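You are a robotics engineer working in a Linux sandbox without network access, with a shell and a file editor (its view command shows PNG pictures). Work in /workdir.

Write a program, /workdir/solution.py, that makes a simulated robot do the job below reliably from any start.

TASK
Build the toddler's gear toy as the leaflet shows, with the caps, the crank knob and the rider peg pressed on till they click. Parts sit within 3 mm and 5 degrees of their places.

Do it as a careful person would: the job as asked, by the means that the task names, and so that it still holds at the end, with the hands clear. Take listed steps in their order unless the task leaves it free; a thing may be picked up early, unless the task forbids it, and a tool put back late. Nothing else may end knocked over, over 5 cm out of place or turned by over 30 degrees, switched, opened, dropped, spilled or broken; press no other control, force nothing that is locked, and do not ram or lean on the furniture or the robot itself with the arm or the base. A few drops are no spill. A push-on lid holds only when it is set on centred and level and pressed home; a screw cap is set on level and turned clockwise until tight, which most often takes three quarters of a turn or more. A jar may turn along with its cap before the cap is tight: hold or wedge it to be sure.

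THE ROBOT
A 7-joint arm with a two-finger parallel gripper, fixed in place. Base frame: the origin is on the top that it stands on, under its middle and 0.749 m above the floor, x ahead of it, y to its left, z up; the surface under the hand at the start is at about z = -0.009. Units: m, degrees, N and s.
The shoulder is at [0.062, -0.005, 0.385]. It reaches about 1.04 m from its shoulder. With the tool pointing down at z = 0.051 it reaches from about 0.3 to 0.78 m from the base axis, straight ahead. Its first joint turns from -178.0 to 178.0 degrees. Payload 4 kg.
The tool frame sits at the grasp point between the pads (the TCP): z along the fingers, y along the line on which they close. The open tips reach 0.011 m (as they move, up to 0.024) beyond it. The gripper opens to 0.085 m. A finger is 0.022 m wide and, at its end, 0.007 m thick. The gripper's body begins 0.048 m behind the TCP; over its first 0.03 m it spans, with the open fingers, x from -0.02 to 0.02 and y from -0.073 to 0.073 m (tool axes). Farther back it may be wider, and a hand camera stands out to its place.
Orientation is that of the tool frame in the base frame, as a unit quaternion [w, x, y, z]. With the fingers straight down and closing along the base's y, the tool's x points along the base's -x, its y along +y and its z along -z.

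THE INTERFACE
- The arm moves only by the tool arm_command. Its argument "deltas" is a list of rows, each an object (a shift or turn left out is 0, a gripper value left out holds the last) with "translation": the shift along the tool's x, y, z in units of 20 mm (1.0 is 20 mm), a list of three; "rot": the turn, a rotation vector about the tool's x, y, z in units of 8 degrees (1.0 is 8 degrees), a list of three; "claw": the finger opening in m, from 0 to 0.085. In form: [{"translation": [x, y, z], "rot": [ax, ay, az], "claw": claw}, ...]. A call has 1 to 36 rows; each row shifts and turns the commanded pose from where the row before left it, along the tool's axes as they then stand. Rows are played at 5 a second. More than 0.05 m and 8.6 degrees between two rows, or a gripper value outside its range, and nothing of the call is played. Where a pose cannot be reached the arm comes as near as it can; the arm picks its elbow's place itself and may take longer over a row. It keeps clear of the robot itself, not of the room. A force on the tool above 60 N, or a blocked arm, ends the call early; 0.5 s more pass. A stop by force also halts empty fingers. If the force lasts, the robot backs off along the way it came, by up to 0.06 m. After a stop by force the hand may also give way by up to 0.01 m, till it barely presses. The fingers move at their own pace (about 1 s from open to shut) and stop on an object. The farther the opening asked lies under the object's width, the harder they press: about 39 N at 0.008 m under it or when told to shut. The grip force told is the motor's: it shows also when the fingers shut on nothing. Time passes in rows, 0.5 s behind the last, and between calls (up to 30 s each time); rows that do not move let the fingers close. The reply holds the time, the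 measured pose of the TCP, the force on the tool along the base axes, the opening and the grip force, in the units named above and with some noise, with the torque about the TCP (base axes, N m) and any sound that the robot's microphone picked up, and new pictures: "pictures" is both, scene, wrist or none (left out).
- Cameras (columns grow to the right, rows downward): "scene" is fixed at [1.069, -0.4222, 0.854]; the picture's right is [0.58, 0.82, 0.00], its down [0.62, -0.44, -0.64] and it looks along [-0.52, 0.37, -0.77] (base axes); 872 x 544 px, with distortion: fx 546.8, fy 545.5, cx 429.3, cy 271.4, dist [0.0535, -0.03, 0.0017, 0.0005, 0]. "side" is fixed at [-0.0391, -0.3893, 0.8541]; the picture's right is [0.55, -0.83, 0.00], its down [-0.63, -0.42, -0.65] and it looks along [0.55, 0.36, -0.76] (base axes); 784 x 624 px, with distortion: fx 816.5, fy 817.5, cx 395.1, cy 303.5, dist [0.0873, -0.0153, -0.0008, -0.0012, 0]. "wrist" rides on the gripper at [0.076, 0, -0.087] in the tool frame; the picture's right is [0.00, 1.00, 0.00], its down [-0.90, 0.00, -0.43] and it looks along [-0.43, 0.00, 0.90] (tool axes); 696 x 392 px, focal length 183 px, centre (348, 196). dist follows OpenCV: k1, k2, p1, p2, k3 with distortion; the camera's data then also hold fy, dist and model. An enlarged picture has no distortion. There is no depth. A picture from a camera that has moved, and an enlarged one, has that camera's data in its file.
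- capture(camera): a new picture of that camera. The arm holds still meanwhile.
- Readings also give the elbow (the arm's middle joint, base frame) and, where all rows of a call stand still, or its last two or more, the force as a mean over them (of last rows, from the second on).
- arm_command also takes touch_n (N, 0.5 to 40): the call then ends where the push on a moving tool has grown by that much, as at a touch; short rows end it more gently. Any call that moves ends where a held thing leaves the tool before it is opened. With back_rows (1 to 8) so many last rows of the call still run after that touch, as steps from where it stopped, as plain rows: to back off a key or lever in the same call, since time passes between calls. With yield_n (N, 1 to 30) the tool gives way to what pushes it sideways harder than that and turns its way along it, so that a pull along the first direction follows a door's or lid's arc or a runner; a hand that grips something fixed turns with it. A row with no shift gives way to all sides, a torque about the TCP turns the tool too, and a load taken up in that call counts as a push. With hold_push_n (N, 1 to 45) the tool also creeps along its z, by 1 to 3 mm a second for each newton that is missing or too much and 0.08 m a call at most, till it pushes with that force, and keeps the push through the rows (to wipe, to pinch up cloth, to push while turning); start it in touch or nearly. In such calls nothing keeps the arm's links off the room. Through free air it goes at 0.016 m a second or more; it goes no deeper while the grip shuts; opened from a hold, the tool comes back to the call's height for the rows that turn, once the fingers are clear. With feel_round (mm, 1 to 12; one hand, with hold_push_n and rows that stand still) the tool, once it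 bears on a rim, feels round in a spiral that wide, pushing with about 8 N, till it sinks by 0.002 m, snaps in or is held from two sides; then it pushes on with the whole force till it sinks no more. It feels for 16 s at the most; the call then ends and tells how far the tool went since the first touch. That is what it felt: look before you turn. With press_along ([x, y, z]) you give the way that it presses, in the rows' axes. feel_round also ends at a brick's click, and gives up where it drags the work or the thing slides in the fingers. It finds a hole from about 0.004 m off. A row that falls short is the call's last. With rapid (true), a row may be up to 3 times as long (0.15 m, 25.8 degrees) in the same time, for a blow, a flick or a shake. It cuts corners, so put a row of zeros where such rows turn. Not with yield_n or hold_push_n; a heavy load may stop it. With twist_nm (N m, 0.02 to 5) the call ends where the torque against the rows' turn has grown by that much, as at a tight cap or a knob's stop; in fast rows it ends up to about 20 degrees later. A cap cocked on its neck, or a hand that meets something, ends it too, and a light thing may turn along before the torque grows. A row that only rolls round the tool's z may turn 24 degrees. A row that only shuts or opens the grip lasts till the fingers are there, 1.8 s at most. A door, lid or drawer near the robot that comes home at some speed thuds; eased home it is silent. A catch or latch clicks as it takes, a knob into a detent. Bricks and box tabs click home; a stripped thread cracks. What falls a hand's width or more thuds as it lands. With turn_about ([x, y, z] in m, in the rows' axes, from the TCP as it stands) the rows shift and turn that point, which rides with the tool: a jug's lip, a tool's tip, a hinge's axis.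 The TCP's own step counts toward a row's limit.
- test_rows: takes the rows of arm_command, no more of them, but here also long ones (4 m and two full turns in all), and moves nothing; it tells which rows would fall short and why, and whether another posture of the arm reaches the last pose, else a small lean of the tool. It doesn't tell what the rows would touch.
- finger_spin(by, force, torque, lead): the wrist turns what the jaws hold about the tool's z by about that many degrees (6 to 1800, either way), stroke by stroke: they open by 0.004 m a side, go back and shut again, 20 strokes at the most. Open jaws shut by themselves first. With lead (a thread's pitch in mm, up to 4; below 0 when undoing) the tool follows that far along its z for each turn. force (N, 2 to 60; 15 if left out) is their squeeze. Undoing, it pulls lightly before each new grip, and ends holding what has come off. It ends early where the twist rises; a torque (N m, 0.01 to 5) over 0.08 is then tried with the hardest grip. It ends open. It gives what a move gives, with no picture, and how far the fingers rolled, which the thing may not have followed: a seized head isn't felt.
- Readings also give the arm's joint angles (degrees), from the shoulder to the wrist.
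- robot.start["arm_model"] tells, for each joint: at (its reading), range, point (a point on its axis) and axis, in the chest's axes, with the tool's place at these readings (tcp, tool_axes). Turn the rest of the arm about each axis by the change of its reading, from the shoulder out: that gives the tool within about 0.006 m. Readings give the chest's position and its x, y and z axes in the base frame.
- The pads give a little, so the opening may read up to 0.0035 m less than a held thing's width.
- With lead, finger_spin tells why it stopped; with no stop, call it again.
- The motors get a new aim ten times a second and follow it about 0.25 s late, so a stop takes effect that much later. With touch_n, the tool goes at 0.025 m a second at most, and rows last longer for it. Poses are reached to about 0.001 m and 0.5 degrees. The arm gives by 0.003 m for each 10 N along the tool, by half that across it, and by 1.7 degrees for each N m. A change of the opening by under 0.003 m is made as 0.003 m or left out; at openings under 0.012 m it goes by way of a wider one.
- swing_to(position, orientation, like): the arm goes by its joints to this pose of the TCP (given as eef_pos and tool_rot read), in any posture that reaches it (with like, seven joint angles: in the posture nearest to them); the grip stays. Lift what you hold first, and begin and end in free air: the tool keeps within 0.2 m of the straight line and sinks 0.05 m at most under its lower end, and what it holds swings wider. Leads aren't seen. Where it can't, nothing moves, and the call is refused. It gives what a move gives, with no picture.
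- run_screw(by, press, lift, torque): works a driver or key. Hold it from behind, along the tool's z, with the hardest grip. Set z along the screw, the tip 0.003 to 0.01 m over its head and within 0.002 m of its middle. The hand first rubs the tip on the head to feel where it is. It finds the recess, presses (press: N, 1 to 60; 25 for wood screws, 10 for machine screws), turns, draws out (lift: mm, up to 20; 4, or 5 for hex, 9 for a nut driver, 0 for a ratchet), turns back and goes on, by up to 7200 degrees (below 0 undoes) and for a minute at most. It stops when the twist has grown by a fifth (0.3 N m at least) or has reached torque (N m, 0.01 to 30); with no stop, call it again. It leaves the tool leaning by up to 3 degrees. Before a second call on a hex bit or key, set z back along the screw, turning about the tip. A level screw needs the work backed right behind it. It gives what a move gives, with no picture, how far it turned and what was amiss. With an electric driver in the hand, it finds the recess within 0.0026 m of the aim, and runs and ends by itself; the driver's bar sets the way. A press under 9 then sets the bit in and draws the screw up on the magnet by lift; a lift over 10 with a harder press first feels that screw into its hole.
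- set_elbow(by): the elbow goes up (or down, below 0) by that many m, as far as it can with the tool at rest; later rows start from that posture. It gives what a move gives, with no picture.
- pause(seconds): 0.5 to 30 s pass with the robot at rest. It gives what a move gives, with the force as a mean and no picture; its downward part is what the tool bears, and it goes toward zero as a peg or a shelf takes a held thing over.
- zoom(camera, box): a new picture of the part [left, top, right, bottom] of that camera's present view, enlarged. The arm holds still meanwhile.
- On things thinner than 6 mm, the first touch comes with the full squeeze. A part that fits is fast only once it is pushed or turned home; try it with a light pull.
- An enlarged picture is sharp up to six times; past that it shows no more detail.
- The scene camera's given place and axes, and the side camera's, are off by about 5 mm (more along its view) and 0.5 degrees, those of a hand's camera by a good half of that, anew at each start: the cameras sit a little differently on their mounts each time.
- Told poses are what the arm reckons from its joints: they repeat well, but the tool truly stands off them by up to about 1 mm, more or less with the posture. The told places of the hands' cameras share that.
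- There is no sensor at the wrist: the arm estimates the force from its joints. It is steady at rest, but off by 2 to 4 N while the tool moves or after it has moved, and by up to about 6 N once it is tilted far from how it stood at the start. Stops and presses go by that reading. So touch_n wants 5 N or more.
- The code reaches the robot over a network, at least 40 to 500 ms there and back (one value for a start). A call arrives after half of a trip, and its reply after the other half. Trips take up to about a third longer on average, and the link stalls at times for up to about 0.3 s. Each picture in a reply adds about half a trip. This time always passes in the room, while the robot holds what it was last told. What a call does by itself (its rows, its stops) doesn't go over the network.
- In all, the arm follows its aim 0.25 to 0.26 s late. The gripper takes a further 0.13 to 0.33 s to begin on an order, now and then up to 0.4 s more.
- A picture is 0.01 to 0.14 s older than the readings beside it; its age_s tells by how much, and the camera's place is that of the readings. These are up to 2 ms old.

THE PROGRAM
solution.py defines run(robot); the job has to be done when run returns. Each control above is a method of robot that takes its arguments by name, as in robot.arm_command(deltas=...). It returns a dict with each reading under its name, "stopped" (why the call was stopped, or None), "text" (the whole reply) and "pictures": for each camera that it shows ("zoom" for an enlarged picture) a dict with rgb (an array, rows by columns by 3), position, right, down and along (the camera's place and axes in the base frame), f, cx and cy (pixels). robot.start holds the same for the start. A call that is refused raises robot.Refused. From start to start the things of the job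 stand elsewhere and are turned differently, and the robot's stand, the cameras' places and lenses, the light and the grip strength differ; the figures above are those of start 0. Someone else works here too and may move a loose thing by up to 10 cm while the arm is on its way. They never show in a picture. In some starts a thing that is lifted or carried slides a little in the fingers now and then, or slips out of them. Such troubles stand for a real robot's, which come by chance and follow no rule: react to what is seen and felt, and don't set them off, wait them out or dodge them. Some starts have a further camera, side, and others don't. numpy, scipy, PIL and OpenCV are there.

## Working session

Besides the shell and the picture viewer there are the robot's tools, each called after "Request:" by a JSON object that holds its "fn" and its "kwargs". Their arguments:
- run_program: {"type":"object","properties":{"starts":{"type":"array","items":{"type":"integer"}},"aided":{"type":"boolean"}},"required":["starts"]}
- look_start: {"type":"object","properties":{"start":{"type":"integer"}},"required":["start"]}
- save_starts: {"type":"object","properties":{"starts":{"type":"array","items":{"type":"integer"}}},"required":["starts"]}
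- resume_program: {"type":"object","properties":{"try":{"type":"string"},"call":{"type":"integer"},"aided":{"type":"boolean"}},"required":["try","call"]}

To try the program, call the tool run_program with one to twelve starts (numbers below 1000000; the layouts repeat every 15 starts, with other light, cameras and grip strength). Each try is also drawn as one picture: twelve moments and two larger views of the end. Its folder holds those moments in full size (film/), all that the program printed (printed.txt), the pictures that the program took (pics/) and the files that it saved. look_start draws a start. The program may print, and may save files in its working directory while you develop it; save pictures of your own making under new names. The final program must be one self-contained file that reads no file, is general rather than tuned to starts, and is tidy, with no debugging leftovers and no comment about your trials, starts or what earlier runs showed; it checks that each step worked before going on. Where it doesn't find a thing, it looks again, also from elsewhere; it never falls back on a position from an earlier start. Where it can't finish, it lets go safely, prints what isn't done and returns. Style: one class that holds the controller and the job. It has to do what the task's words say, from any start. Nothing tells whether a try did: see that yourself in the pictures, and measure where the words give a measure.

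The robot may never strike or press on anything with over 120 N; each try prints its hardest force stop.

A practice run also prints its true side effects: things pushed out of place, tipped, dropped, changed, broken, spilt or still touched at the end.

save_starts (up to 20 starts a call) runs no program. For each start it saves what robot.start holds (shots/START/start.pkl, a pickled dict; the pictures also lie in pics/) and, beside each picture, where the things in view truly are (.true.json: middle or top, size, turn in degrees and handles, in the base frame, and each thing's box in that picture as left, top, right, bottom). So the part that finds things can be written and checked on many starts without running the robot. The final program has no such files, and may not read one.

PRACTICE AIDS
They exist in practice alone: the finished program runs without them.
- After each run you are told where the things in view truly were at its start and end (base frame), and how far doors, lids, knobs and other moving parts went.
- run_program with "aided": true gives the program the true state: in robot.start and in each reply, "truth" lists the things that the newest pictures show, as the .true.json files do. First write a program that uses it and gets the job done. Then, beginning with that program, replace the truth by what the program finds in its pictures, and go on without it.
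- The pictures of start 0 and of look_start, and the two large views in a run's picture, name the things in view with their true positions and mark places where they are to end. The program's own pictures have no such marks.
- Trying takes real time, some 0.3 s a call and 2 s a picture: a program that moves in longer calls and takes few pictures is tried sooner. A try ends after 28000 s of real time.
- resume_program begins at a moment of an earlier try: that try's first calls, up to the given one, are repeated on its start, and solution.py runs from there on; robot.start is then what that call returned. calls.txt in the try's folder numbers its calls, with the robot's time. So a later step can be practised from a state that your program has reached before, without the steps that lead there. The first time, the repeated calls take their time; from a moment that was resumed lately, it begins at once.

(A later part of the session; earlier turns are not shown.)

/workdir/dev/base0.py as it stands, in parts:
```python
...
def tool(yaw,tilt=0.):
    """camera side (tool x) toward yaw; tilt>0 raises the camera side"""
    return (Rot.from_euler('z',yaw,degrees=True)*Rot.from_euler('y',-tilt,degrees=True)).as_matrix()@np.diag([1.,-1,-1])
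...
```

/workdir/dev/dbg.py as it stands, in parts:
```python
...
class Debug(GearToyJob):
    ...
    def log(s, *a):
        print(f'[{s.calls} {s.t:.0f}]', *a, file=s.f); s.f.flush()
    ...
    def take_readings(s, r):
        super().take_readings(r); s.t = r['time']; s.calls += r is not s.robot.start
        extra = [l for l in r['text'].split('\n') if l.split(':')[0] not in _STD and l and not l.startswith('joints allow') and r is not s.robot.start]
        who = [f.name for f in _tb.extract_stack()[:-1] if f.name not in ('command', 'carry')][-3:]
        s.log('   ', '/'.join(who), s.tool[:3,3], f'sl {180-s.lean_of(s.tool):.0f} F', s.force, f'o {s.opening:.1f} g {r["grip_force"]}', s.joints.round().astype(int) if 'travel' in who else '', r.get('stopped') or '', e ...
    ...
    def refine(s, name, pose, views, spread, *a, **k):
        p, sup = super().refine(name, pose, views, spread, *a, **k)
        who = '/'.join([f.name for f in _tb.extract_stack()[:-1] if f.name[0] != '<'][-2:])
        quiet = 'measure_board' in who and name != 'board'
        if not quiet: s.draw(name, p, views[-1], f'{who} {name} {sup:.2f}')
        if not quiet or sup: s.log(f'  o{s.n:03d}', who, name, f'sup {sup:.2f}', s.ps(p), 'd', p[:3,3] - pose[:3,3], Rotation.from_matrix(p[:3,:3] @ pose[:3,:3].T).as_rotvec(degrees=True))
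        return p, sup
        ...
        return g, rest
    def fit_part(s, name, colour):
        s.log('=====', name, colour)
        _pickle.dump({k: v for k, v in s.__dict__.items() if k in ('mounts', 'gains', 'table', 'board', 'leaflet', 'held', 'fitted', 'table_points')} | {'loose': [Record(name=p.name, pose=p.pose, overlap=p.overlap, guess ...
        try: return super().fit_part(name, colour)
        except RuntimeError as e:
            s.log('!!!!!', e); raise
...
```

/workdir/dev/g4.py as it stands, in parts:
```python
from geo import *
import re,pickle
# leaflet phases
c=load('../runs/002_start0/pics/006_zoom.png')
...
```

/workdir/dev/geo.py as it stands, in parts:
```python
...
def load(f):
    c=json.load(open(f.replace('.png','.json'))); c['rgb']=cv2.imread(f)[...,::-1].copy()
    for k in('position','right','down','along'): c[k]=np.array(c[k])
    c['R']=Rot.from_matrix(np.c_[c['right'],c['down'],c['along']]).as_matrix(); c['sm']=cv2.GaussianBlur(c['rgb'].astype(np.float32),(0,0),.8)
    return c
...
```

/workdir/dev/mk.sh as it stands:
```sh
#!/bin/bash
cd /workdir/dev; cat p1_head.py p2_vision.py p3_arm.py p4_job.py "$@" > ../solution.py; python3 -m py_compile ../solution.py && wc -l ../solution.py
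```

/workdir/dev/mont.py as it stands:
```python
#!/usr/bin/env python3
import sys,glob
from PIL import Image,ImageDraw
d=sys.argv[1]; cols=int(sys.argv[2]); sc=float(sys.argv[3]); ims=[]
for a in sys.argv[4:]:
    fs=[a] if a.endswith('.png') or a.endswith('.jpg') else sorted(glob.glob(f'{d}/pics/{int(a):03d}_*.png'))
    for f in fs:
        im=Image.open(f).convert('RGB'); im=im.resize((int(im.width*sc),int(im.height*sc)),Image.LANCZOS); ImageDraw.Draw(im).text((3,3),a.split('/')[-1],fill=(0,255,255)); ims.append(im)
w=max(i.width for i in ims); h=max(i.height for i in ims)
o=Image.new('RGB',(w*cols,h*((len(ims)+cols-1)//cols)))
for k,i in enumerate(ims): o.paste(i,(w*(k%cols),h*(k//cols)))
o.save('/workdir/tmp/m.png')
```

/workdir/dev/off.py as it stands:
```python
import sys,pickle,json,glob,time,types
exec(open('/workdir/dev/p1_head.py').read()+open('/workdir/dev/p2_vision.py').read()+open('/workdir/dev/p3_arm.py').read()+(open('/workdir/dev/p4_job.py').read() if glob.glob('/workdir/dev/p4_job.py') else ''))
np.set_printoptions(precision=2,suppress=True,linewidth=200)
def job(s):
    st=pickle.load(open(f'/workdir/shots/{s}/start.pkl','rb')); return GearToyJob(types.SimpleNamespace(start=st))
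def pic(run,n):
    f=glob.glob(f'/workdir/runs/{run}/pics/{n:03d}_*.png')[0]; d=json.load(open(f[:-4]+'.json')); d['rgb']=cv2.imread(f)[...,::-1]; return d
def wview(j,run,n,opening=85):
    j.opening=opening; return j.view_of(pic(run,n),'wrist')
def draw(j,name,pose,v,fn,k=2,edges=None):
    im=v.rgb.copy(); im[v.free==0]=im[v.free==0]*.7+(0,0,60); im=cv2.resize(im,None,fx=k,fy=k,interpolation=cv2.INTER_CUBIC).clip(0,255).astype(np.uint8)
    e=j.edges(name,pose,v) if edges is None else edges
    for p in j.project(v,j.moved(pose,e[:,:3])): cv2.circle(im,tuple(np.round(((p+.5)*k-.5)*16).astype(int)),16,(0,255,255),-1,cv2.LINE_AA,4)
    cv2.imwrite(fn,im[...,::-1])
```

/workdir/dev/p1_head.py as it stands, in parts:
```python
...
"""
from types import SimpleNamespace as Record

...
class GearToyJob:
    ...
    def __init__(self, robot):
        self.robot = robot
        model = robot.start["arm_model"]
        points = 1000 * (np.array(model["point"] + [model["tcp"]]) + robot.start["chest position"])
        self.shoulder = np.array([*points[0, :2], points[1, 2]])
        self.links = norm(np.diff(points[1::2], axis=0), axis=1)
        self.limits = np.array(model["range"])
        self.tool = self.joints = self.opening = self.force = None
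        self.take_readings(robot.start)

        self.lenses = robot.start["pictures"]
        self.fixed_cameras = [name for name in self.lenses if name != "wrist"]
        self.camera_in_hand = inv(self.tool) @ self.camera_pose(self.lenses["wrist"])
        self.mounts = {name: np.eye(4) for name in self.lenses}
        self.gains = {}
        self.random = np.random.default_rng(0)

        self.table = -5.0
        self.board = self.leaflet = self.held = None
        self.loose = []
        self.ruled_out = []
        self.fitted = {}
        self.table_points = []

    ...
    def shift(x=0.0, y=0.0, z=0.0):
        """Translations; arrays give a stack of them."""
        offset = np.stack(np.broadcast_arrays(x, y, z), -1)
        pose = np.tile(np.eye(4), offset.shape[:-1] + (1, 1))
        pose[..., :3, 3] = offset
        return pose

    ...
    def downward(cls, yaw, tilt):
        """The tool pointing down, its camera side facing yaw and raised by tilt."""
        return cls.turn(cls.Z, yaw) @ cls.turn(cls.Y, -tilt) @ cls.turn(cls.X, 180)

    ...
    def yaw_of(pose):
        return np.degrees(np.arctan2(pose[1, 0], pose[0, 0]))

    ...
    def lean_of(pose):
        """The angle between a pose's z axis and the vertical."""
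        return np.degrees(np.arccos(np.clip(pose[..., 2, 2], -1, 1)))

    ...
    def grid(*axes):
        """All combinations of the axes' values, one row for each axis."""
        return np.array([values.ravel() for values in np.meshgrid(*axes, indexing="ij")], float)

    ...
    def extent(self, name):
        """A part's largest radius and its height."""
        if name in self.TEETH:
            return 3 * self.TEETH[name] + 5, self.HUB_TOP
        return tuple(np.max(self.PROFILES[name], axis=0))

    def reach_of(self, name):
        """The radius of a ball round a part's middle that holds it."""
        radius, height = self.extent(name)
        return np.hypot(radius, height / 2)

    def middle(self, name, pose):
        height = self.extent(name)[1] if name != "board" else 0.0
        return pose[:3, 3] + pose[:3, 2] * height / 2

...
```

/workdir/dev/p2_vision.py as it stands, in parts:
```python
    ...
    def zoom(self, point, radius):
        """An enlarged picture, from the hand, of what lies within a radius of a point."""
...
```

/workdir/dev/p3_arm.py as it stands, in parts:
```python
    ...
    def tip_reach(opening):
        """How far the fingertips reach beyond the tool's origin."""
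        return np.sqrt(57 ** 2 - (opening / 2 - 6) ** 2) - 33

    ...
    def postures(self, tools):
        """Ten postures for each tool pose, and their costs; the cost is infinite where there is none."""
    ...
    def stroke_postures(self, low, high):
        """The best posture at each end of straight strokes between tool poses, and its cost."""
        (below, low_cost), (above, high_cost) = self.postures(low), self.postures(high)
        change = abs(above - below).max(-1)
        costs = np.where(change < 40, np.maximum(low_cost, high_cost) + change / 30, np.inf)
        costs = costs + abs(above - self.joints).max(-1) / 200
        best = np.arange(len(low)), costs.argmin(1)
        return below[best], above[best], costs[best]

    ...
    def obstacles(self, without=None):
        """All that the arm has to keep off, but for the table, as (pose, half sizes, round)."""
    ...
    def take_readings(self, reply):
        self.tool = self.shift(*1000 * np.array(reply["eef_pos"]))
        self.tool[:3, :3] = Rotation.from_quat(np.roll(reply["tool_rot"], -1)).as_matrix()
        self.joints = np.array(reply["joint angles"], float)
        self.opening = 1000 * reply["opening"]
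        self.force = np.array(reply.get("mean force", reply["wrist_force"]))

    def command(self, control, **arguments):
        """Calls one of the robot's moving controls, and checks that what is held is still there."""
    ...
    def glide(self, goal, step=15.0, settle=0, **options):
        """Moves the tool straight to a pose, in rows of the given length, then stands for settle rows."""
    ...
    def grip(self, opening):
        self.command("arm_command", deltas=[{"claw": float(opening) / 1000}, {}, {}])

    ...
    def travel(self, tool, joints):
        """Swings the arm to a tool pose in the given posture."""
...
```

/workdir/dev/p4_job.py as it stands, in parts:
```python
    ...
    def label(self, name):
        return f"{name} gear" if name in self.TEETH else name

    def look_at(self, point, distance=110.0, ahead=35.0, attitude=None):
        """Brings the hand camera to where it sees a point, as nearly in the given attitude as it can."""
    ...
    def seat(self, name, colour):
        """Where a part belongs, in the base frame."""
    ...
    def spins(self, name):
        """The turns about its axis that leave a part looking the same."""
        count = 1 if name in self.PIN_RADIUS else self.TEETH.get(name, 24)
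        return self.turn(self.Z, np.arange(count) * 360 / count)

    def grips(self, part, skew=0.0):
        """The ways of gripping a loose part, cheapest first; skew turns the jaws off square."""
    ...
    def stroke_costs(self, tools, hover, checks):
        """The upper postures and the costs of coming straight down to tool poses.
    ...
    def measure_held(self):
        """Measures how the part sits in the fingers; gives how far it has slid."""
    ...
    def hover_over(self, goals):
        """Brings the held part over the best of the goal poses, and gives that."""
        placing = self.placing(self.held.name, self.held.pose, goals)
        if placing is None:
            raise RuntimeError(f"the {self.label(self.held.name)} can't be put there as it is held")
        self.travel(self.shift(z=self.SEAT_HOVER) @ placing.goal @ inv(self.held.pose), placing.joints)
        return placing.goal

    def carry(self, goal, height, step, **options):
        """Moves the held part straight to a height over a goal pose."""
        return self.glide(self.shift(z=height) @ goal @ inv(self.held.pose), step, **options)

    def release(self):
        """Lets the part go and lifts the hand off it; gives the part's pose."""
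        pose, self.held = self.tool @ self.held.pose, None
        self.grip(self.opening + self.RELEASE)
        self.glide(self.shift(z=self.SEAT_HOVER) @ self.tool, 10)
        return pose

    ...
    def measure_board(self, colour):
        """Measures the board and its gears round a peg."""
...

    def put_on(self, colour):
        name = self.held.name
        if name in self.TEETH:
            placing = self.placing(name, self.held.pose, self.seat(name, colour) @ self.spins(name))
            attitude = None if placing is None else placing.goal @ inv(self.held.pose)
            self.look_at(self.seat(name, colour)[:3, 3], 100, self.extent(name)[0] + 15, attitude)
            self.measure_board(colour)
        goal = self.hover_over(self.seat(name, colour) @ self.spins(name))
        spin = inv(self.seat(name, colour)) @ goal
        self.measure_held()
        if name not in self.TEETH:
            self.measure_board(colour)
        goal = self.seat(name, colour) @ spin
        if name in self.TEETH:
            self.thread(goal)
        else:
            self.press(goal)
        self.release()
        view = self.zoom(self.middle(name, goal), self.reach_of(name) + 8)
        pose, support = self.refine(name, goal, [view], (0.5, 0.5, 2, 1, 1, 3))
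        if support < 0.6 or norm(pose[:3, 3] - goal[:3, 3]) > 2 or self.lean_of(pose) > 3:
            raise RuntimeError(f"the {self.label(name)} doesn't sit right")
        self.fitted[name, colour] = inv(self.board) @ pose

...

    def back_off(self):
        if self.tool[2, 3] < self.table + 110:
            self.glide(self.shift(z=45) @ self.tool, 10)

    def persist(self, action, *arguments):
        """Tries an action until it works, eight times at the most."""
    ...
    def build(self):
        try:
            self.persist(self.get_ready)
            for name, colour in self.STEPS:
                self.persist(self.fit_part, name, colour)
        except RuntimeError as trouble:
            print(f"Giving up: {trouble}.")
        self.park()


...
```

```bash
cd /workdir; cat runs/009_start0/log.txt; dev/mont.py . 2 1.2 runs/009_start0/o00*.jpg
```

```text
[0 0]     run/__init__/__init__ [534.  -98.9 334.7] sl 0 F [0. 0. 0.] o 85.2 g 0.0   
[67 124]     <module>/run/__init__ [437.1  40.3  67.2] sl 14 F [0.84 0.84 0.39] o 22.4 g 38.3   
[68 125]     <module>/run/mv [437.4  40.4  67. ] sl 14 F [-0.13  0.58  6.93] o 22.4 g 39.1   
[69 127]     <module>/run/mv [437.5  40.3  67. ] sl 15 F [-1.7   0.08 14.11] o 22.4 g 38.8   
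[70 128]     <module>/run/mv [437.5  40.3  66.9] sl 15 F [-3.09 -0.22 21.28] o 22.4 g 39.1   
[71 129]     <module>/run/mv [437.5  40.4  65.9] sl 15 F [-4.48 -0.33 27.04] o 22.4 g 39.2   ['heard: snap']
[72 131]     <module>/run/mv [437.3  40.1  64.2] sl 15 F [-5.22 -0.87 30.66] o 22.4 g 37.9   
[73 132]     <module>/run/mv [437.4  39.9  62.2] sl 15 F [-6.16 -1.02 33.96] o 22.4 g 38.7   
[74 134]     <module>/run/mv [437.4  39.9  62.1] sl 15 F [-7.63 -1.21 41.34] o 22.4 g 38.5   
[75 136]     _run_code/<module>/run [437.5  39.9  61.9] sl 15 F [-7.4  -1.08 40.92] o 22.4 g 38.9   
[76 137]     <module>/run/mv [437.5  39.9  61.9] sl 15 F [-5.98 -0.72 34.34] o 22.4 g 39.4   
[77 139]     <module>/run/mv [437.5  39.9  61.9] sl 15 F [-4.65 -0.43 27.24] o 22.4 g 38.9   
[78 140]     <module>/run/mv [437.5  40.   61.9] sl 15 F [-3.26 -0.17 20.18] o 22.4 g 38.7   
[79 142]     <module>/run/mv [437.5  40.   61.9] sl 15 F [-1.87  0.16 13.01] o 22.4 g 38.7   
[80 143]     <module>/run/mv [437.5  40.   62. ] sl 15 F [0.09 0.62 3.68] o 22.4 g 38.8   
[81 144]     <module>/run/mv [437.5  40.   62. ] sl 15 F [0.61 0.83 0.79] o 22.4 g 38.8   
[82 146]     <module>/run/mv [437.5  39.9  62. ] sl 14 F [0.58 0.79 0.66] o 22.4 g 38.7   
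[83 147]     <module>/run/grip [437.4  39.9  61.9] sl 14 F [0.05 0.42 0.27] o 31.2 g 0.0   
[84 149]     <module>/run/mv [437.4  40.4 108. ] sl 14 F [-0.32  0.9  -0.77] o 30.8 g 0.1   
[85 149]   o001 _run_code/run cap sup 0.99 [436.64  43.42  38.11] yaw -12.9 lean 0.1 d [ 0.14  0.2  -0.55] [ 0.04 -0.08  0.  ]
[86 153]     run/look_at/travel [649.6  80.5 112.5] sl 33 F [-0.9  0.9  0.1] o 31.2 g 0.1 [ 18  50   2 105  96  18 -10]  
[87 157]     run/look_at/travel [447.9  79.9 136.2] sl 50 F [-1.4  0.1  0.5] o 31.2 g 0.2 [40 57  0 96 40 69 18]  
[88 158]     run/look_at/travel [436.3  75.9  91.7] sl 50 F [-1.6 -0.3  0.9] o 30.8 g 0.0 [39 62 -1 96 41 66 18]  
[89 159]     run/look_at/travel [436.6  76.2  92.6] sl 50 F [-0.91 -0.36  0.76] o 31.2 g 0.1 [39 62 -1 96 41 66 18]  
[90 159]   o002 _run_code/run cap sup 0.97 [436.39  42.78  38.62] yaw -12.9 lean 0.3 d [-0.1  -0.44 -0.04] [-0.16  0.19 -0.  ]
```

View /workdir/tmp/m.png

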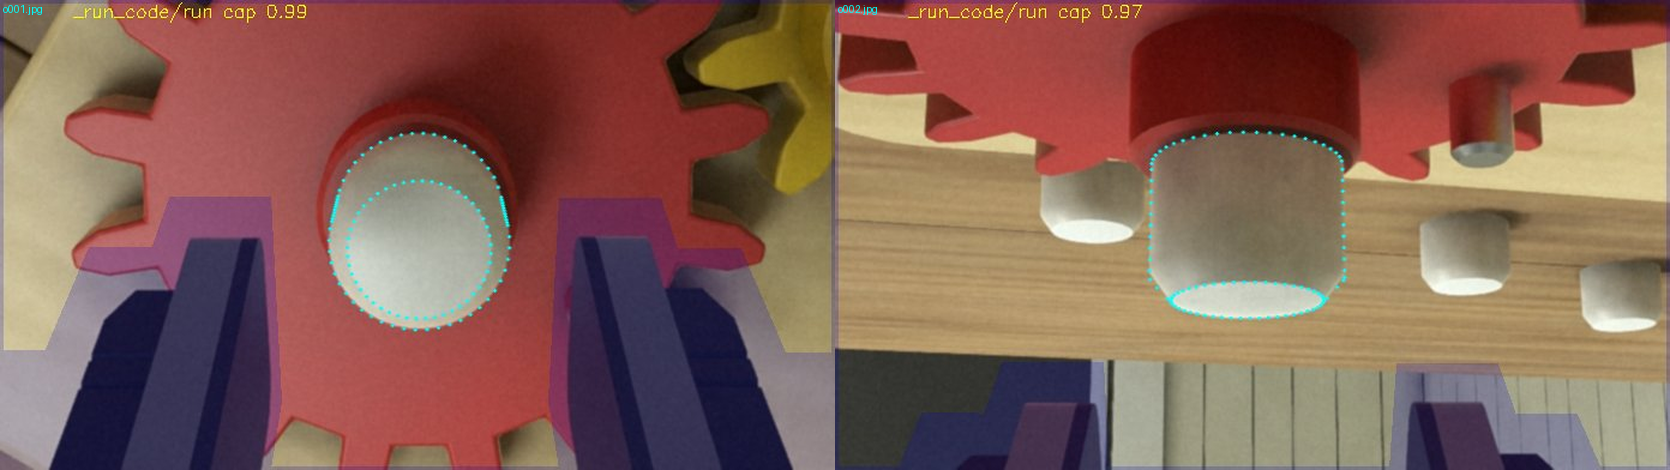

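```bash
cd /workdir/dev; python3 - <<'E'
exec(open('/workdir/dev/off.py').read())
j=job(0); j.__dict__.update(pickle.load(open('../runs/006_start0/state66.pkl','rb'))); j.joints=np.array([4,48,2,107,143,-36,-45.])
p=[p for p in j.loose if p.name=='cap' and abs(p.pose[0,3]-460)<10][0]
G=j.grips(p)
for g in G[:8]+[g for g in G if j.lean_of(g.tool)>179][:5]: print(g.cost,j.yaw_of(g.tool),j.lean_of(g.tool),g.joints)
print(len(G),j.links,j.shoulder)
T=j.shift(460,192,18)@j.downward(np.array([25.]),np.array([0.]))
print(*j.postures(T)); print(*j.postures(j.shift(z=50)@T))
E
```

```text
0.9324301476128838 119.99999999999999 165.00000000000003 [ 15.26  50.37   0.   104.53 151.93 -32.14 -50.46]
0.972107267182716 -90.00000000000001 180.0 [  25.73   48.46    0.    107.38    0.     24.16 -115.73]
0.972107267182716 -100.0 180.0 [  25.73   48.46    0.    107.38    0.     24.16 -125.73]
0.9721072671827165 80.0 180.0 [ 25.73  48.46   0.   107.38   0.    24.16  54.27]
0.9721072671827165 90.0 180.0 [ 25.73  48.46   0.   107.38   0.    24.16  64.27]
0.9721072671827165 100.0 180.0 [ 25.73  48.46   0.   107.38   0.    24.16  74.27]
0.9721072671827165 0.0 180.0 [ 25.73  48.46   0.   107.38   0.    24.16 -25.73]
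0.9721072671827167 -59.99999999999999 180.0 [ 25.73  48.46   0.   107.38   0.    24.16 -85.73]
0.972107267182716 -90.00000000000001 180.0 [  25.73   48.46    0.    107.38    0.     24.16 -115.73]
0.972107267182716 -100.0 180.0 [  25.73   48.46    0.    107.38    0.     24.16 -125.73]
0.9721072671827165 80.0 180.0 [ 25.73  48.46   0.   107.38   0.    24.16  54.27]
0.9721072671827165 90.0 180.0 [ 25.73  48.46   0.   107.38   0.    24.16  64.27]
0.9721072671827165 100.0 180.0 [ 25.73  48.46   0.   107.38   0.    24.16  74.27]
402 [420.87 314.39 309.5 ] [ 60.    0.1 384.9]
[[[  25.63   55.05    0.    106.66    0.     18.29   -0.63]
  [  25.63   55.05    0.    106.66 -180.    -18.29  179.37]
  [  48.55   61.27   35.    106.66  -63.16   34.31   53.56]
  [  48.55   61.27   35.    106.66  116.84  -34.31 -126.44]
  [   2.71   61.27  -35.    106.66   63.16   34.31  -54.82]
  [   2.71   61.27  -35.    106.66 -116.84  -34.31  125.18]
  [  65.27   82.24   70.    106.66  -88.02   68.69   64.64]
  [  65.27   82.24   70.    106.66   91.98  -68.69 -115.36]
  [ -14.01   82.24  -70.    106.66   88.02   68.69  -65.9 ]
  [ -14.01   82.24  -70.    106.66  -91.98  -68.69  114.1 ]]] [[ 0. inf  1.  1.  1.  1.  2.  2.  2.  2.]]
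[[[  25.63   48.41    0.    107.39    0.     24.2    -0.63]
  [  25.63   48.41    0.    107.39 -180.    -24.2   179.37]
  [  48.45   54.1    35.    107.39  -52.14   36.05   44.99]
  [  48.45   54.1    35.    107.39  127.86  -36.05 -135.01]
  [   2.81   54.1   -35.    107.39   52.14   36.05  -46.25]
  [   2.81   54.1   -35.    107.39 -127.86  -36.05  133.75]
  [  65.08   73.81   70.    107.39  -79.46   66.62   62.25]
  [  65.08   73.81   70.    107.39  100.54  -66.62 -117.75]
  [ -13.83   73.81  -70.    107.39   79.46   66.62  -63.5 ]
  [ -13.83   73.81  -70.    107.39 -100.54  -66.62  116.5 ]]] [[ 0. inf  1.  1.  1.  1.  2.  2.  2.  2.]]
```

```bash
cd /workdir/dev; python3 - <<'E'
s=open('p4_job.py').read()
a=s.index('    def put_on(self'); b=s.index('    def fit_part(')
s=s[:a]+'''    def check_seated(self, name, colour, pose):
        """Measures a part that was left on its seat and enters it as fitted, or as loose if it isn't on."""
        view = self.zoom(self.middle(name, pose), self.reach_of(name) + 8)
        found, support = self.refine(name, pose, [view], (0.7, 0.7, 2, 1.5, 1.5, 3))
        offset = found[:3, 3] - self.seat(name, colour)[:3, 3]
        if support < 0.5 or norm(offset[:2]) > 2 or offset[2] > 4.5 or self.lean_of(found) > 6:
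            self.fitted.pop((name, colour), None)
            self.loose.append(Record(name=name, pose=found, overlap=1.5, guesses=[found]))
            raise RuntimeError(f"the {self.label(name)} doesn't sit right")
        self.fitted[name, colour] = inv(self.board) @ found

    def put_on(self, colour):
        """Slides the held part onto its peg or pin and lets go."""
        name = self.held.name
        if name in self.TEETH:
            placing = self.placing(name, self.held.pose, self.seat(name, colour) @ self.spins(name))
            attitude = None if placing is None else placing.goal @ inv(self.held.pose)
            self.look_at(self.seat(name, colour)[:3, 3], 100, self.extent(name)[0] + 15, attitude)
            self.measure_board(colour)
        spin = inv(self.seat(name, colour)) @ self.hover_over(self.seat(name, colour) @ self.spins(name))
        self.measure_held()
        if name not in self.TEETH:
            self.measure_board(colour)
        goal = self.seat(name, colour) @ spin
        mouth = self.PEG_HEIGHT if name in self.TEETH else self.PIN_TOP - self.GEAR_FACE
        self.sounds = []
        self.carry(goal, mouth + 6, 8, settle=2)
        self.carry(goal, mouth + 2, 2, settle=2)
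        self.carry(goal, 0 if name in self.TEETH else -1, 3, settle=2, touch_n=8)
        if (self.tool @ self.held.pose)[2, 3] - goal[2, 3] > 5:
            raise RuntimeError(f"the {self.label(name)} doesn't slide on")
        self.check_seated(name, colour, self.release())

    def has_clicked(self):
        """Whether the last that was heard of a push fit is its click rather than its coming off."""
        return [sound for sound in self.sounds if sound in ("snap", "click", "pop")][-1:] in (["snap"], ["click"])

    def press_home(self, name, colour):
        """Presses on a part's top with the shut fingertips, harder step by step, till it clicks."""
        if self.has_clicked():
            return
        pose = self.board @ self.fitted[name, colour]
        top = self.seat(name, colour)[:3, 3] + (0, 0, self.extent(name)[1] + 5)
        yaws, tilts = self.grid(self.yaw_of(self.tool) + np.arange(0, 360, 15), np.arange(-40, 41, 5))
        tools = self.shift(*top) @ self.downward(yaws, tilts) @ self.shift(np.sign(tilts) * self.PAD_HALF, 0, -self.tip_reach(0))
        joints, costs = self.stroke_costs(tools, 25, [(0, self.obstacles())])
        costs += abs(tilts) / 5
        if not np.isfinite(costs).any():
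            raise RuntimeError(f"the fingertips can't get at the {self.label(name)}")
        self.travel(self.shift(z=25) @ tools[costs.argmin()], joints[costs.argmin()])
        self.grip(0)
        self.glide(tools[costs.argmin()], 5, settle=2, touch_n=8)
        idle, steps = self.force, []
        while not self.has_clicked() and len(steps) < 20 and (self.force - idle)[2] < 50 and self.tool[2, 3] > tools[costs.argmin()][2, 3] - 9:
            push = self.force - idle
            steps.append(np.r_[0.35 * push[:2], -2.0] @ self.tool[:3, :3] / 20)
            self.command("arm_command", deltas=[{"translation": steps[-1].tolist()}, {}, {}])
        self.command("arm_command", deltas=[{}] + [{"translation": (-step).tolist()} for step in steps[::-1]])
        self.glide(self.shift(z=40) @ self.tool, 10)
        self.check_seated(name, colour, pose)
        if not self.has_clicked():
            raise RuntimeError(f"the {self.label(name)} didn't click")

'''+s[b:]
s=s.replace('''                self.persist(self.fit_part, name, colour)
''','''                self.persist(self.do_step, name, colour)
''')
s=s.replace('''    def back_off(self):''','''    def do_step(self, name, colour):
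        if (name, colour) not in self.fitted:
            self.fit_part(name, colour)
        if name not in self.TEETH:
            self.press_home(name, colour)

    def back_off(self):''')
open('p4_job.py','w').write(s)
s=open('p3_arm.py').read()
s=s.replace('''        costs = costs + abs(above - self.joints).max(-1) / 200''','''        costs = costs + norm(above - self.joints, axis=-1) / 500''')
s=s.replace('''        self.force = np.array(reply.get("mean force", reply["wrist_force"]))
''','''        self.force = np.array(reply.get("mean force", reply["wrist_force"]))
        self.sounds += re.findall("[a-z]+", str(reply.get("heard", "")))
''')
open('p3_arm.py','w').write(s)
s=open('p1_head.py').read()
s=s.replace('''        self.take_readings(robot.start)''','''        self.sounds = []
        self.take_readings(robot.start)''').replace('from types import','import re\nfrom types import')
open('p1_head.py','w').write(s)
s=open('dbg.py').read()
s=s.replace('def fit_part','def do_step').replace('super().fit_part','super().do_step')
open('dbg.py','w').write(s)
E
cat > x3.py <<'E'
def _persist(s,action,*a):
    for _ in range(3):
        try: return action(*a)
        except RuntimeError as e:
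            print('trouble',s.calls,e); s.back_off()
    raise RuntimeError('3 tries')
Debug.persist=_persist
E
./mk.sh dbg.py x3.py
```

```text
1405 ../solution.py
```

Request:
{"fn": "run_program", "kwargs": {"starts": [0,1,2,3]}}

```text
start 0: the program crashed; ended at 654 s after 459 calls; force stops 0; side effects: gear crank is still touched; picture: runs/010_start0/film.png
truly, at the start (base frame, m): gear board middle [0.533, 0.035, 0.019], turned -13.0 degrees; toy gear middle [0.298, 0.085, 0.003], turned -109.0 degrees; toy gear middle [0.27, -0.074, 0.003], turned 121.0 degrees; toy gear middle [0.342, 0.244, 0.003], turned 17.0 degrees; toy gear middle [0.77, -0.096, 0.003], turned 5.0 degrees; toy gear middle [0.936, -0.027, 0.003], turned 66.0 degrees; toy gear middle [0.778, 0.016, 0.003], turned -15.0 degrees; peg cap middle [0.493, -0.137, 0.0], turned 161.0 degrees; peg cap middle [0.589, 0.154, 0.0], turned 35.0 degrees; peg cap middle [0.402, -0.087, 0.0], turned 126.0 degrees; peg cap middle [0.459, 0.193, 0.0], turned 51.0 degrees; peg cap middle [0.546, -0.183, 0.0], turned -156.0 degrees; peg cap middle [0.781, 0.149, 0.0], turned -46.0 degrees; crank knob middle [0.176, 0.271, 0.002], turned 122.0 degrees; rider peg middle [0.835, -0.222, 0.003], turned -42.0 degrees
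truly, at the end (base frame, m): gear board middle [0.533, 0.035, 0.019], turned -13.0 degrees; toy gear middle [0.436, 0.044, 0.025], turned -13.0 degrees; toy gear middle [0.493, 0.089, 0.025], turned 165.0 degrees; toy gear middle [0.53, 0.041, 0.025], turned -64.0 degrees; toy gear middle [0.547, -0.022, 0.025], turned -89.0 degrees; toy gear middle [0.603, -0.016, 0.025], turned 71.0 degrees; toy gear middle [0.642, 0.046, 0.025], turned -118.0 degrees; peg cap middle [0.546, -0.021, 0.047], turned 178.0 degrees; peg cap middle [0.436, 0.044, 0.047], turned 22.0 degrees; peg cap middle [0.493, 0.09, 0.047], turned 158.0 degrees; peg cap middle [0.53, 0.041, 0.047], turned 45.0 degrees; peg cap middle [0.604, -0.016, 0.047], turned -140.0 degrees; peg cap middle [0.642, 0.047, 0.047], turned -60.0 degrees; crank knob middle [0.427, 0.152, 0.12], turned 148.0 degrees; rider peg middle [0.835, -0.222, 0.003], turned -42.0 degrees; leaflet middle [0.613, 0.377, 0.124], turned -10.0 degrees
trouble 77 the blue gear has moved
trouble 205 the cap doesn't slide on
trouble 213 the cap doesn't slide on
trouble 454 a move was refused: it found no way there; nothing moved
trouble 455 a move was refused: it found no way there; nothing moved
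trouble 455 a move was refused: it found no way there; nothing moved
Giving up: 3 tries.
Traceback (most recent call last):
  File "solution.py", line 787, in command
    reply = getattr(self.robot, control)(**arguments)
Refused: it found no way there; nothing moved

The above exception was the direct cause of the following exception:

Traceback (most recent call last):
  File "solution.py", line 1397, in run
    job.build()
    ~~~~~~~~~^^
  File "solution.py", line 1332, in build
    self.park()
    ~~~~~~~~~^^
  File "solution.py", line 873, in park
    self.travel(self.forward(joints[None])[2][0], joints)
    ~~~~~~~~~~~^^^^^^^^^^^^^^^^^^^^^^^^^^^^^^^^^^^^^^^^^^
  File "solution.py", line 840, in travel
    reply = self.command("swing_to", position=(pose[:3, 3] / 1000).tolist(), like=like.tolist(),
  File "solution.py", line 789, in command
    raise RuntimeError(f"a move was refused: {refusal}") from refusal
RuntimeError: a move was refused: it found no way there; nothing moved

start 1: the program crashed; ended at 1009 s after 546 calls; force stops 0; side effects: gear rider is still touched; picture: runs/010_start1/film.png
truly, at the start (base frame, m): gear board middle [0.493, 0.267, 0.028], turned -127.0 degrees; toy gear middle [0.5, 0.551, 0.012], turned 143.0 degrees; toy gear middle [0.605, 0.512, 0.012], turned -21.0 degrees; toy gear middle [0.68, 0.443, 0.012], turned -47.0 degrees; toy gear middle [0.188, 0.252, 0.012], turned -37.0 degrees; toy gear middle [0.334, 0.117, 0.012], turned -33.0 degrees; toy gear middle [0.434, 0.01, 0.012], turned -5.0 degrees; peg cap middle [0.456, 0.447, 0.008], turned -163.0 degrees; peg cap middle [0.568, 0.109, 0.008], turned -131.0 degrees; peg cap middle [0.295, 0.37, 0.008], turned 126.0 degrees; peg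 cap middle [0.305, 0.274, 0.008], turned -7.0 degrees; peg cap middle [0.687, 0.212, 0.008], turned -45.0 degrees; peg cap middle [0.631, 0.237, 0.008], turned -68.0 degrees; crank knob middle [0.691, 0.57, 0.011], turned 87.0 degrees; rider peg middle [0.324, -0.145, 0.011], turned -122.0 degrees; leaflet middle [0.768, 0.088, 0.132], turned -122.0 degrees
truly, at the end (base frame, m): gear board middle [0.493, 0.267, 0.028], turned -127.0 degrees; toy gear middle [0.541, 0.353, 0.034], turned -126.0 degrees; toy gear middle [0.56, 0.282, 0.034], turned 6.0 degrees; toy gear middle [0.501, 0.268, 0.034], turned -116.0 degrees; toy gear middle [0.438, 0.277, 0.034], turned -87.0 degrees; toy gear middle [0.419, 0.222, 0.034], turned -6.0 degrees; toy gear middle [0.461, 0.164, 0.034], turned 128.0 degrees; peg cap middle [0.56, 0.283, 0.056], turned -173.0 degrees; peg cap middle [0.541, 0.353, 0.056], turned -108.0 degrees; peg cap middle [0.461, 0.163, 0.056], turned 88.0 degrees; peg cap middle [0.419, 0.223, 0.056], turned -29.0 degrees; peg cap middle [0.437, 0.278, 0.056], turned -23.0 degrees; peg cap middle [0.501, 0.268, 0.056], turned -60.0 degrees; crank knob middle [0.523, 0.328, 0.06], turned 53.0 degrees; rider peg middle [0.445, 0.185, 0.116], turned 18.0 degrees; leaflet middle [0.768, 0.088, 0.132], turned -122.0 degrees
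trouble 40 the red gear doesn't sit right
trouble 291 the cap doesn't slide on
trouble 377 the cap doesn't slide on
trouble 385 the cap doesn't slide on
trouble 429 the cap doesn't slide on
trouble 510 the rider slipped out of the fingers
trouble 536 the rider doesn't slide on
trouble 544 the rider doesn't slide on
Giving up: 3 tries.
Traceback (most recent call last):
  File "solution.py", line 787, in command
    reply = getattr(self.robot, control)(**arguments)
Refused: it found no way there; nothing moved

The above exception was the direct cause of the following exception:

Traceback (most recent call last):
  File "solution.py", line 1397, in run
    job.build()
    ~~~~~~~~~^^
  File "solution.py", line 1332, in build
    self.park()
    ~~~~~~~~~^^
  File "solution.py", line 873, in park
    self.travel(self.forward(joints[None])[2][0], joints)
    ~~~~~~~~~~~^^^^^^^^^^^^^^^^^^^^^^^^^^^^^^^^^^^^^^^^^^
  File "solution.py", line 840, in travel
    reply = self.command("swing_to", position=(pose[:3, 3] / 1000).tolist(), like=like.tolist(),
  File "solution.py", line 789, in command
    raise RuntimeError(f"a move was refused: {refusal}") from refusal
RuntimeError: a move was refused: it found no way there; nothing moved

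start 2: the program ran to its end; ended at 348 s after 208 calls; force stops 0; side effects: gear purple is still touched; picture: runs/010_start2/film.png
truly, at the start (base frame, m): gear board middle [0.464, 0.263, 0.023], turned -125.0 degrees; toy gear middle [0.501, 0.534, 0.008], turned 159.0 degrees; toy gear middle [0.714, 0.596, 0.008], turned 0.0 degrees; toy gear middle [0.614, 0.452, 0.008], turned 162.0 degrees; toy gear middle [0.327, 0.088, 0.008], turned -95.0 degrees; toy gear middle [0.264, 0.247, 0.008], turned 38.0 degrees; toy gear middle [0.352, -0.145, 0.008], turned -41.0 degrees; peg cap middle [0.694, 0.516, 0.004], turned 62.0 degrees; peg cap middle [0.637, 0.256, 0.004], turned -136.0 degrees; peg cap middle [0.497, 0.01, 0.004], turned 122.0 degrees; peg cap middle [0.535, 0.129, 0.004], turned -27.0 degrees; peg cap middle [0.592, 0.082, 0.004], turned 178.0 degrees; peg cap middle [0.715, 0.274, 0.004], turned 177.0 degrees; crank knob middle [0.697, 0.383, 0.006], turned -142.0 degrees; rider peg middle [0.154, -0.016, 0.007], turned -103.0 degrees; leaflet middle [0.721, 0.002, 0.128], turned -126.0 degrees
truly, at the end (base frame, m): gear board middle [0.464, 0.263, 0.023], turned -125.0 degrees; toy gear middle [0.51, 0.349, 0.03], turned -124.0 degrees; toy gear middle [0.53, 0.28, 0.03], turned 97.0 degrees; toy gear middle [0.472, 0.265, 0.03], turned 153.0 degrees; toy gear middle [0.409, 0.272, 0.03], turned -75.0 degrees; toy gear middle [0.39, 0.218, 0.03], turned 19.0 degrees; toy gear middle [0.377, 0.186, 0.412], turned 131.0 degrees; peg cap middle [0.694, 0.516, 0.004], turned 62.0 degrees; peg cap middle [0.637, 0.256, 0.004], turned -136.0 degrees; peg cap middle [0.497, 0.01, 0.004], turned 122.0 degrees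; peg cap middle [0.535, 0.129, 0.004], turned -27.0 degrees; peg cap middle [0.592, 0.082, 0.004], turned 178.0 degrees; peg cap middle [0.715, 0.274, 0.004], turned 177.0 degrees; crank knob middle [0.697, 0.383, 0.006], turned -142.0 degrees; rider peg middle [0.154, -0.016, 0.007], turned -103.0 degrees
trouble 173 the purple gear doesn't sit right
trouble 195 the purple gear doesn't slide on
trouble 205 the purple gear doesn't slide on
Giving up: 3 tries.
END 5 of 14, t 348.1 calls 208

start 3: the program ran to its end; ended at 489 s after 266 calls; force stops 0; side effects: gear cap1 is still touched; picture: runs/010_start3/film.png
truly, at the start (base frame, m): gear board middle [0.454, 0.293, 0.026], turned 10.0 degrees; toy gear middle [0.177, 0.24, 0.01], turned -87.0 degrees; toy gear middle [0.037, 0.257, 0.01], turned 134.0 degrees; toy gear middle [0.13, 0.455, 0.01], turned -62.0 degrees; toy gear middle [0.862, 0.215, 0.01], turned 8.0 degrees; toy gear middle [0.872, 0.449, 0.01], turned 68.0 degrees; toy gear middle [0.68, 0.474, 0.01], turned -163.0 degrees; peg cap middle [0.481, 0.459, 0.006], turned 39.0 degrees; peg cap middle [0.423, 0.124, 0.006], turned 13.0 degrees; peg cap middle [0.719, 0.234, 0.006], turned -91.0 degrees; peg cap middle [0.302, 0.443, 0.006], turned 82.0 degrees; peg cap middle [0.751, 0.185, 0.006], turned -110.0 degrees; peg cap middle [0.539, 0.484, 0.006], turned -168.0 degrees; crank knob middle [0.212, 0.331, 0.008], turned 0.0 degrees; rider peg middle [0.673, 0.209, 0.009], turned 86.0 degrees
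truly, at the end (base frame, m): gear board middle [0.454, 0.293, 0.026], turned 10.0 degrees; toy gear middle [0.361, 0.264, 0.032], turned 12.0 degrees; toy gear middle [0.395, 0.328, 0.032], turned 95.0 degrees; toy gear middle [0.448, 0.297, 0.032], turned -128.0 degrees; toy gear middle [0.486, 0.247, 0.032], turned 128.0 degrees; toy gear middle [0.539, 0.274, 0.032], turned 99.0 degrees; toy gear middle [0.548, 0.346, 0.032], turned -98.0 degrees; peg cap middle [0.341, 0.239, 0.421], turned 31.0 degrees; peg cap middle [0.423, 0.124, 0.006], turned 13.0 degrees; peg cap middle [0.719, 0.234, 0.006], turned -91.0 degrees; peg cap middle [0.302, 0.443, 0.006], turned 82.0 degrees; peg cap middle [0.751, 0.185, 0.006], turned -110.0 degrees; peg cap middle [0.539, 0.484, 0.006], turned -168.0 degrees; crank knob middle [0.212, 0.331, 0.008], turned 0.0 degrees; rider peg middle [0.673, 0.209, 0.009], turned 86.0 degrees
trouble 42 the red gear doesn't sit right
trouble 67 the red gear doesn't sit right
trouble 247 the cap doesn't slide on
trouble 255 the cap doesn't slide on
trouble 263 the cap doesn't slide on
Giving up: 3 tries.
END 6 of 14, t 489.1 calls 266
```

```bash
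cd /workdir; cat > dev/lg <<'E'
#!/bin/bash
awk -v a=$2 -v b=$3 '{n=substr($1,2)+0; if(n>=a&&n<=b)print}' /workdir/runs/$1/log.txt | grep -v -E "measure_board (red|yellow|blue|green|orange|purple)" | sed -E 's/ +/ /g; s/\[ /[/g; s/ \]/]/g' | cut -c1-${4:-190}
E
chmod +x dev/lg; dev/lg 010_start0 190 235; dev/lg 010_start0 451 456;  dev/lg 010_start1 544 546
```

```text
[190 292] fit_part/pick/grip [535.9 141.4 101.5] sl 10 F [-0.25 0.81 -0.2] o 38.0 g 0.1 
[191 294] fit_part/pick/travel [589.7 153.8 67.6] sl 0 F [-1.5 0.8 -0.1] o 38.0 g 0.1 [16 56 -1 84 1 40 19] 
[192 295] fit_part/pick/travel [589.5 153.9 67.7] sl 0 F [-1.47 0.9 -0.15] o 38.0 g 0.0 [16 56 -1 84 1 40 19] 
[193 295] o062 pick/still_there cap sup 0.85 [589.81 153.54 -9.23] yaw 0.1 lean 0.0 d [0.24 -0.21 -0.09] [-0.01 0. 0.]
[193 295] o063 pick/still_there cap sup 0.91 [589.69 153.55 -9.45] yaw 0.1 lean 0.0 d [-0.13 0.01 -0.22] [-0.03 -0.01 0.]
[194 298] fit_part/pick/glide [589.6 153.7 17.3] sl 0 F [-1.3 0.3 0.] o 38.0 g 0.0 
[195 298] o064 pick/still_there cap sup 0.82 [589.57 153.81 -9.52] yaw 0.1 lean 0.1 d [-0.12 0.25 -0.07] [-0.01 0.02 -0.01]
[195 298] o065 pick/still_there cap sup 0.68 [589.37 153.4 -10.09] yaw 0.1 lean 0.1 d [-0.19 -0.4 -0.57] [-0.01 0. 0.]
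[196 300] fit_part/pick/grip [589.6 153.7 17.3] sl 0 F [-1.29 0.31 0.04] o 22.8 g 38.8 
[197 301] fit_part/pick/glide [589.5 153.8 67.6] sl 0 F [-0.2 0.7 0.7] o 22.8 g 38.2 
[198 303] put_on/hover_over/travel [525.7 92.9 130.9] sl 2 F [-0.6 1.2 1.2] o 22.8 g 38.7 [11 42 -1 102 0 34 19] 
[199 304] put_on/hover_over/travel [435.9 42.1 112.6] sl 0 F [-0.9 0.5 0.2] o 22.8 g 39.3 [6 38 0 120 -1 21 18] 
[200 306] put_on/hover_over/travel [436. 42.4 112.3] sl 0 F [-0.9 0.54 0.04] o 22.8 g 38.7 [6 38 0 120 -1 22 18] 
[201 306] o066 put_on/measure_held cap sup 0.81 [435.94 41.76 84.95] yaw -12.7 lean 0.2 d [0.13 -0.47 0.04] [-0.2 0.03 0.]
[202 306] o067 put_on/measure_board board sup 0.84 [533.74 34.11 12.48] yaw -12.9 lean 0.1 d [0.68 0.77 -0.22] [-0. -0. -0.14]
[203 308] fit_part/put_on/glide [436.9 43.1 81.9] sl 0 F [-0.61 0.25 1.43] o 22.8 g 39.2 
[204 309] fit_part/put_on/glide [436.6 44. 77.5] sl 0 F [-0.58 -0.15 -0.53] o 22.8 g 38.5 
[205 311] fit_part/put_on/glide [436.8 43.8 71.9] sl 0 F [-0.7 0.8 1.2] o 22.8 g 38.9 stopped in row 5: the force on the tool changed by as much as was asked; the commanded pose now lies on 
[205 311] !!!!! the cap doesn't slide on
[206 312] _persist/back_off/glide [437. 43.5 117.] sl 0 F [-1.6 0.9 -0.6] o 22.8 g 38.8 
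[206 312] ===== cap red
[207 313] put_on/hover_over/travel [437.1 43.7 111.7] sl 0 F [-0.9 0.6 0.] o 22.8 g 39.0 [6 39 0 120 0 22 18] 
[208 314] put_on/hover_over/travel [437. 43.7 111.9] sl 0 F [-0.89 0.56 -0.01] o 22.8 g 38.8 [6 39 0 120 0 22 18] 
[209 314] o068 put_on/measure_held cap sup 0.81 [436.63 43.01 84.66] yaw -12.6 lean 0.2 d [-0.2 -0.03 0.11] [-0.05 -0.08 0.]
[210 314] o069 put_on/measure_board board sup 0.88 [533.69 34.2 12.48] yaw -12.9 lean 0.1 d [-0.05 0.09 0.01] [0. -0. 0.03]
[211 317] fit_part/put_on/glide [436.3 43.6 81.9] sl 1 F [-0.26 -0.63 0.7] o 22.8 g 38.5 
[212 318] fit_part/put_on/glide [436.6 44. 78.] sl 0 F [-1.34 0.73 -0.14] o 22.8 g 38.7 
[213 320] fit_part/put_on/glide [437.1 43.8 72.2] sl 0 F [-1.2 0.1 -0.2] o 22.8 g 38.6 stopped in row 5: the force on the tool changed by as much as was asked; the commanded pose now lies on
[213 320] !!!!! the cap doesn't slide on
[214 321] _persist/back_off/glide [437.9 43.7 116.9] sl 0 F [-0.5 0.5 0.3] o 22.8 g 38.7 
[214 321] ===== cap red
[215 322] put_on/hover_over/travel [437.1 43.3 111.8] sl 0 F [-1.1 0.5 0.7] o 22.8 g 38.9 [6 39 0 120 0 22 18] 
[216 323] put_on/hover_over/travel [436.8 43.2 111.7] sl 0 F [-0.57 0.6 1.19] o 22.8 g 38.8 [6 39 0 120 0 22 18] 
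[217 323] o070 put_on/measure_held cap sup 0.82 [436.53 42.96 84.5] yaw -13.0 lean 0.2 d [0.05 0.44 0.05] [-0.03 -0.01 0.]
[218 323] o071 put_on/measure_board board sup 0.93 [533.57 34.29 12.45] yaw -12.8 lean 0.1 d [-0.12 0.09 -0.03] [0. -0. 0.03]
[219 325] fit_part/put_on/glide [436.5 43.9 81.6] sl 0 F [-0.82 0.6 0.36] o 22.8 g 38.6 
[220 327] fit_part/put_on/glide [436.7 43.7 78.3] sl 1 F [-1.22 0.4 0.29] o 22.8 g 38.9 
[221 329] fit_part/put_on/glide [436.7 43.5 66.1] sl 0 F [-4.39 2.3 5.65] o 22.8 g 38.3 
[222 331] put_on/release/grip [436.6 43.5 66.1] sl 0 F [-1.73 0.96 0.38] o 30.8 g 0.1 
[223 332] put_on/release/glide [437.4 42.7 110.5] sl 0 F [-0.5 0.1 0.2] o 30.8 g 0.1 
[224 332] o072 put_on/check_seated cap sup 0.81 [436.47 42.96 39.45] yaw -13.0 lean 0.1 d [0.15 -0.33 0.55] [0.06 -0.13 -0.]
[225 334] do_step/press_home/travel [436.6 43.4 109.5] sl 0 F [0.1 1.2 -0.1] o 30.8 g 0.1 [6 39 0 120 0 22 17] 
[226 335] do_step/press_home/travel [436.8 43.4 109.7] sl 0 F [0.02 1.18 -0.02] o 30.8 g 0.1 [6 39 0 120 0 22 17] 
[227 336] do_step/press_home/grip [436.8 43.4 109.7] sl 0 F [0. 1.19 -0.02] o 0.0 g 31.3 
[228 339] do_step/press_home/glide [435.9 43.1 84.1] sl 0 F [0.38 0.94 -0.02] o 0.0 g 31.6 
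[229 340] do_step/do_step/press_home [435.6 43. 82.9] sl 0 F [-0.29 0.38 -0.19] o 0.0 g 31.1 
[230 341] do_step/do_step/press_home [435.7 43.1 80.7] sl 0 F [0.64 1.15 2.35] o 0.0 g 29.0 
[231 342] do_step/do_step/press_home [435.7 43.1 80.7] sl 0 F [0.2 1.08 5.51] o 0.0 g 28.4 
[232 343] do_step/do_step/press_home [435.7 43.2 80.5] sl 0 F [-0.8 0.91 10.17] o 0.0 g 29.4 
[233 344] do_step/do_step/press_home [435.7 43. 80.4] sl 0 F [-1.34 1.89 14.71] o 0.0 g 29.2 
[234 346] do_step/do_step/press_home [435.6 43. 80.3] sl 0 F [-1.47 0.95 19.11] o 0.0 g 28.4 
[235 347] do_step/do_step/press_home [435.4 43.3 79.6] sl 0 F [-2.91 0.72 22.68] o 0.0 g 29.0 ['heard: snap']
[451 647] o134 pick/still_there knob sup 0.77 [162.86 293.4 -0.45] yaw 121.8 lean 85.3 d [0.1 -0.18 0.09] [0.02 0.01 -0.02]
[451 647] o135 pick/still_there knob sup 0.80 [162.76 293.58 -0.59] yaw 121.8 lean 85.3 d [-0.1 0.18 -0.14] [0.02 0.01 0.06]
[452 649] fit_part/pick/grip [189.9 249.8 14.3] sl 63 F [1.09 1.05 -0.77] o 24.0 g 38.4 
[453 650] fit_part/pick/glide [190.3 249. 64.7] sl 63 F [0.9 2.1 -0.7] o 24.0 g 38.6 
[454 653] put_on/hover_over/travel [394.7 156. 121.4] sl 27 F [-0.1 0.7 -1.6] o 24.0 g 38.9 [1 40 -2 129 105 -27 26] 
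[454 653] !!!!! a move was refused: it found no way there; nothing moved
[454 653] ===== knob red
[455 654] put_on/hover_over/travel [424.5 139.8 145.7] sl 25 F [-0.3 0.3 -0.6] o 24.0 g 38.5 [2 35 -1 129 105 -24 26] 
[455 654] !!!!! a move was refused: it found no way there; nothing moved
[455 654] ===== knob red
[455 654] !!!!! a move was refused: it found no way there; nothing moved
[544 1006] fit_part/put_on/glide [439.1 192.6 91.] sl 22 F [-0.1 -0.4 0.2] o 24.4 g 36.1 stopped in row 4: the force on the tool changed by as much as was asked; the commanded pose now lies 
[544 1006] !!!!! the rider doesn't slide on
[545 1008] _persist/back_off/glide [439.6 192.1 135.6] sl 22 F [0.3 -0.9 -2.1] o 24.4 g 35.8 
```

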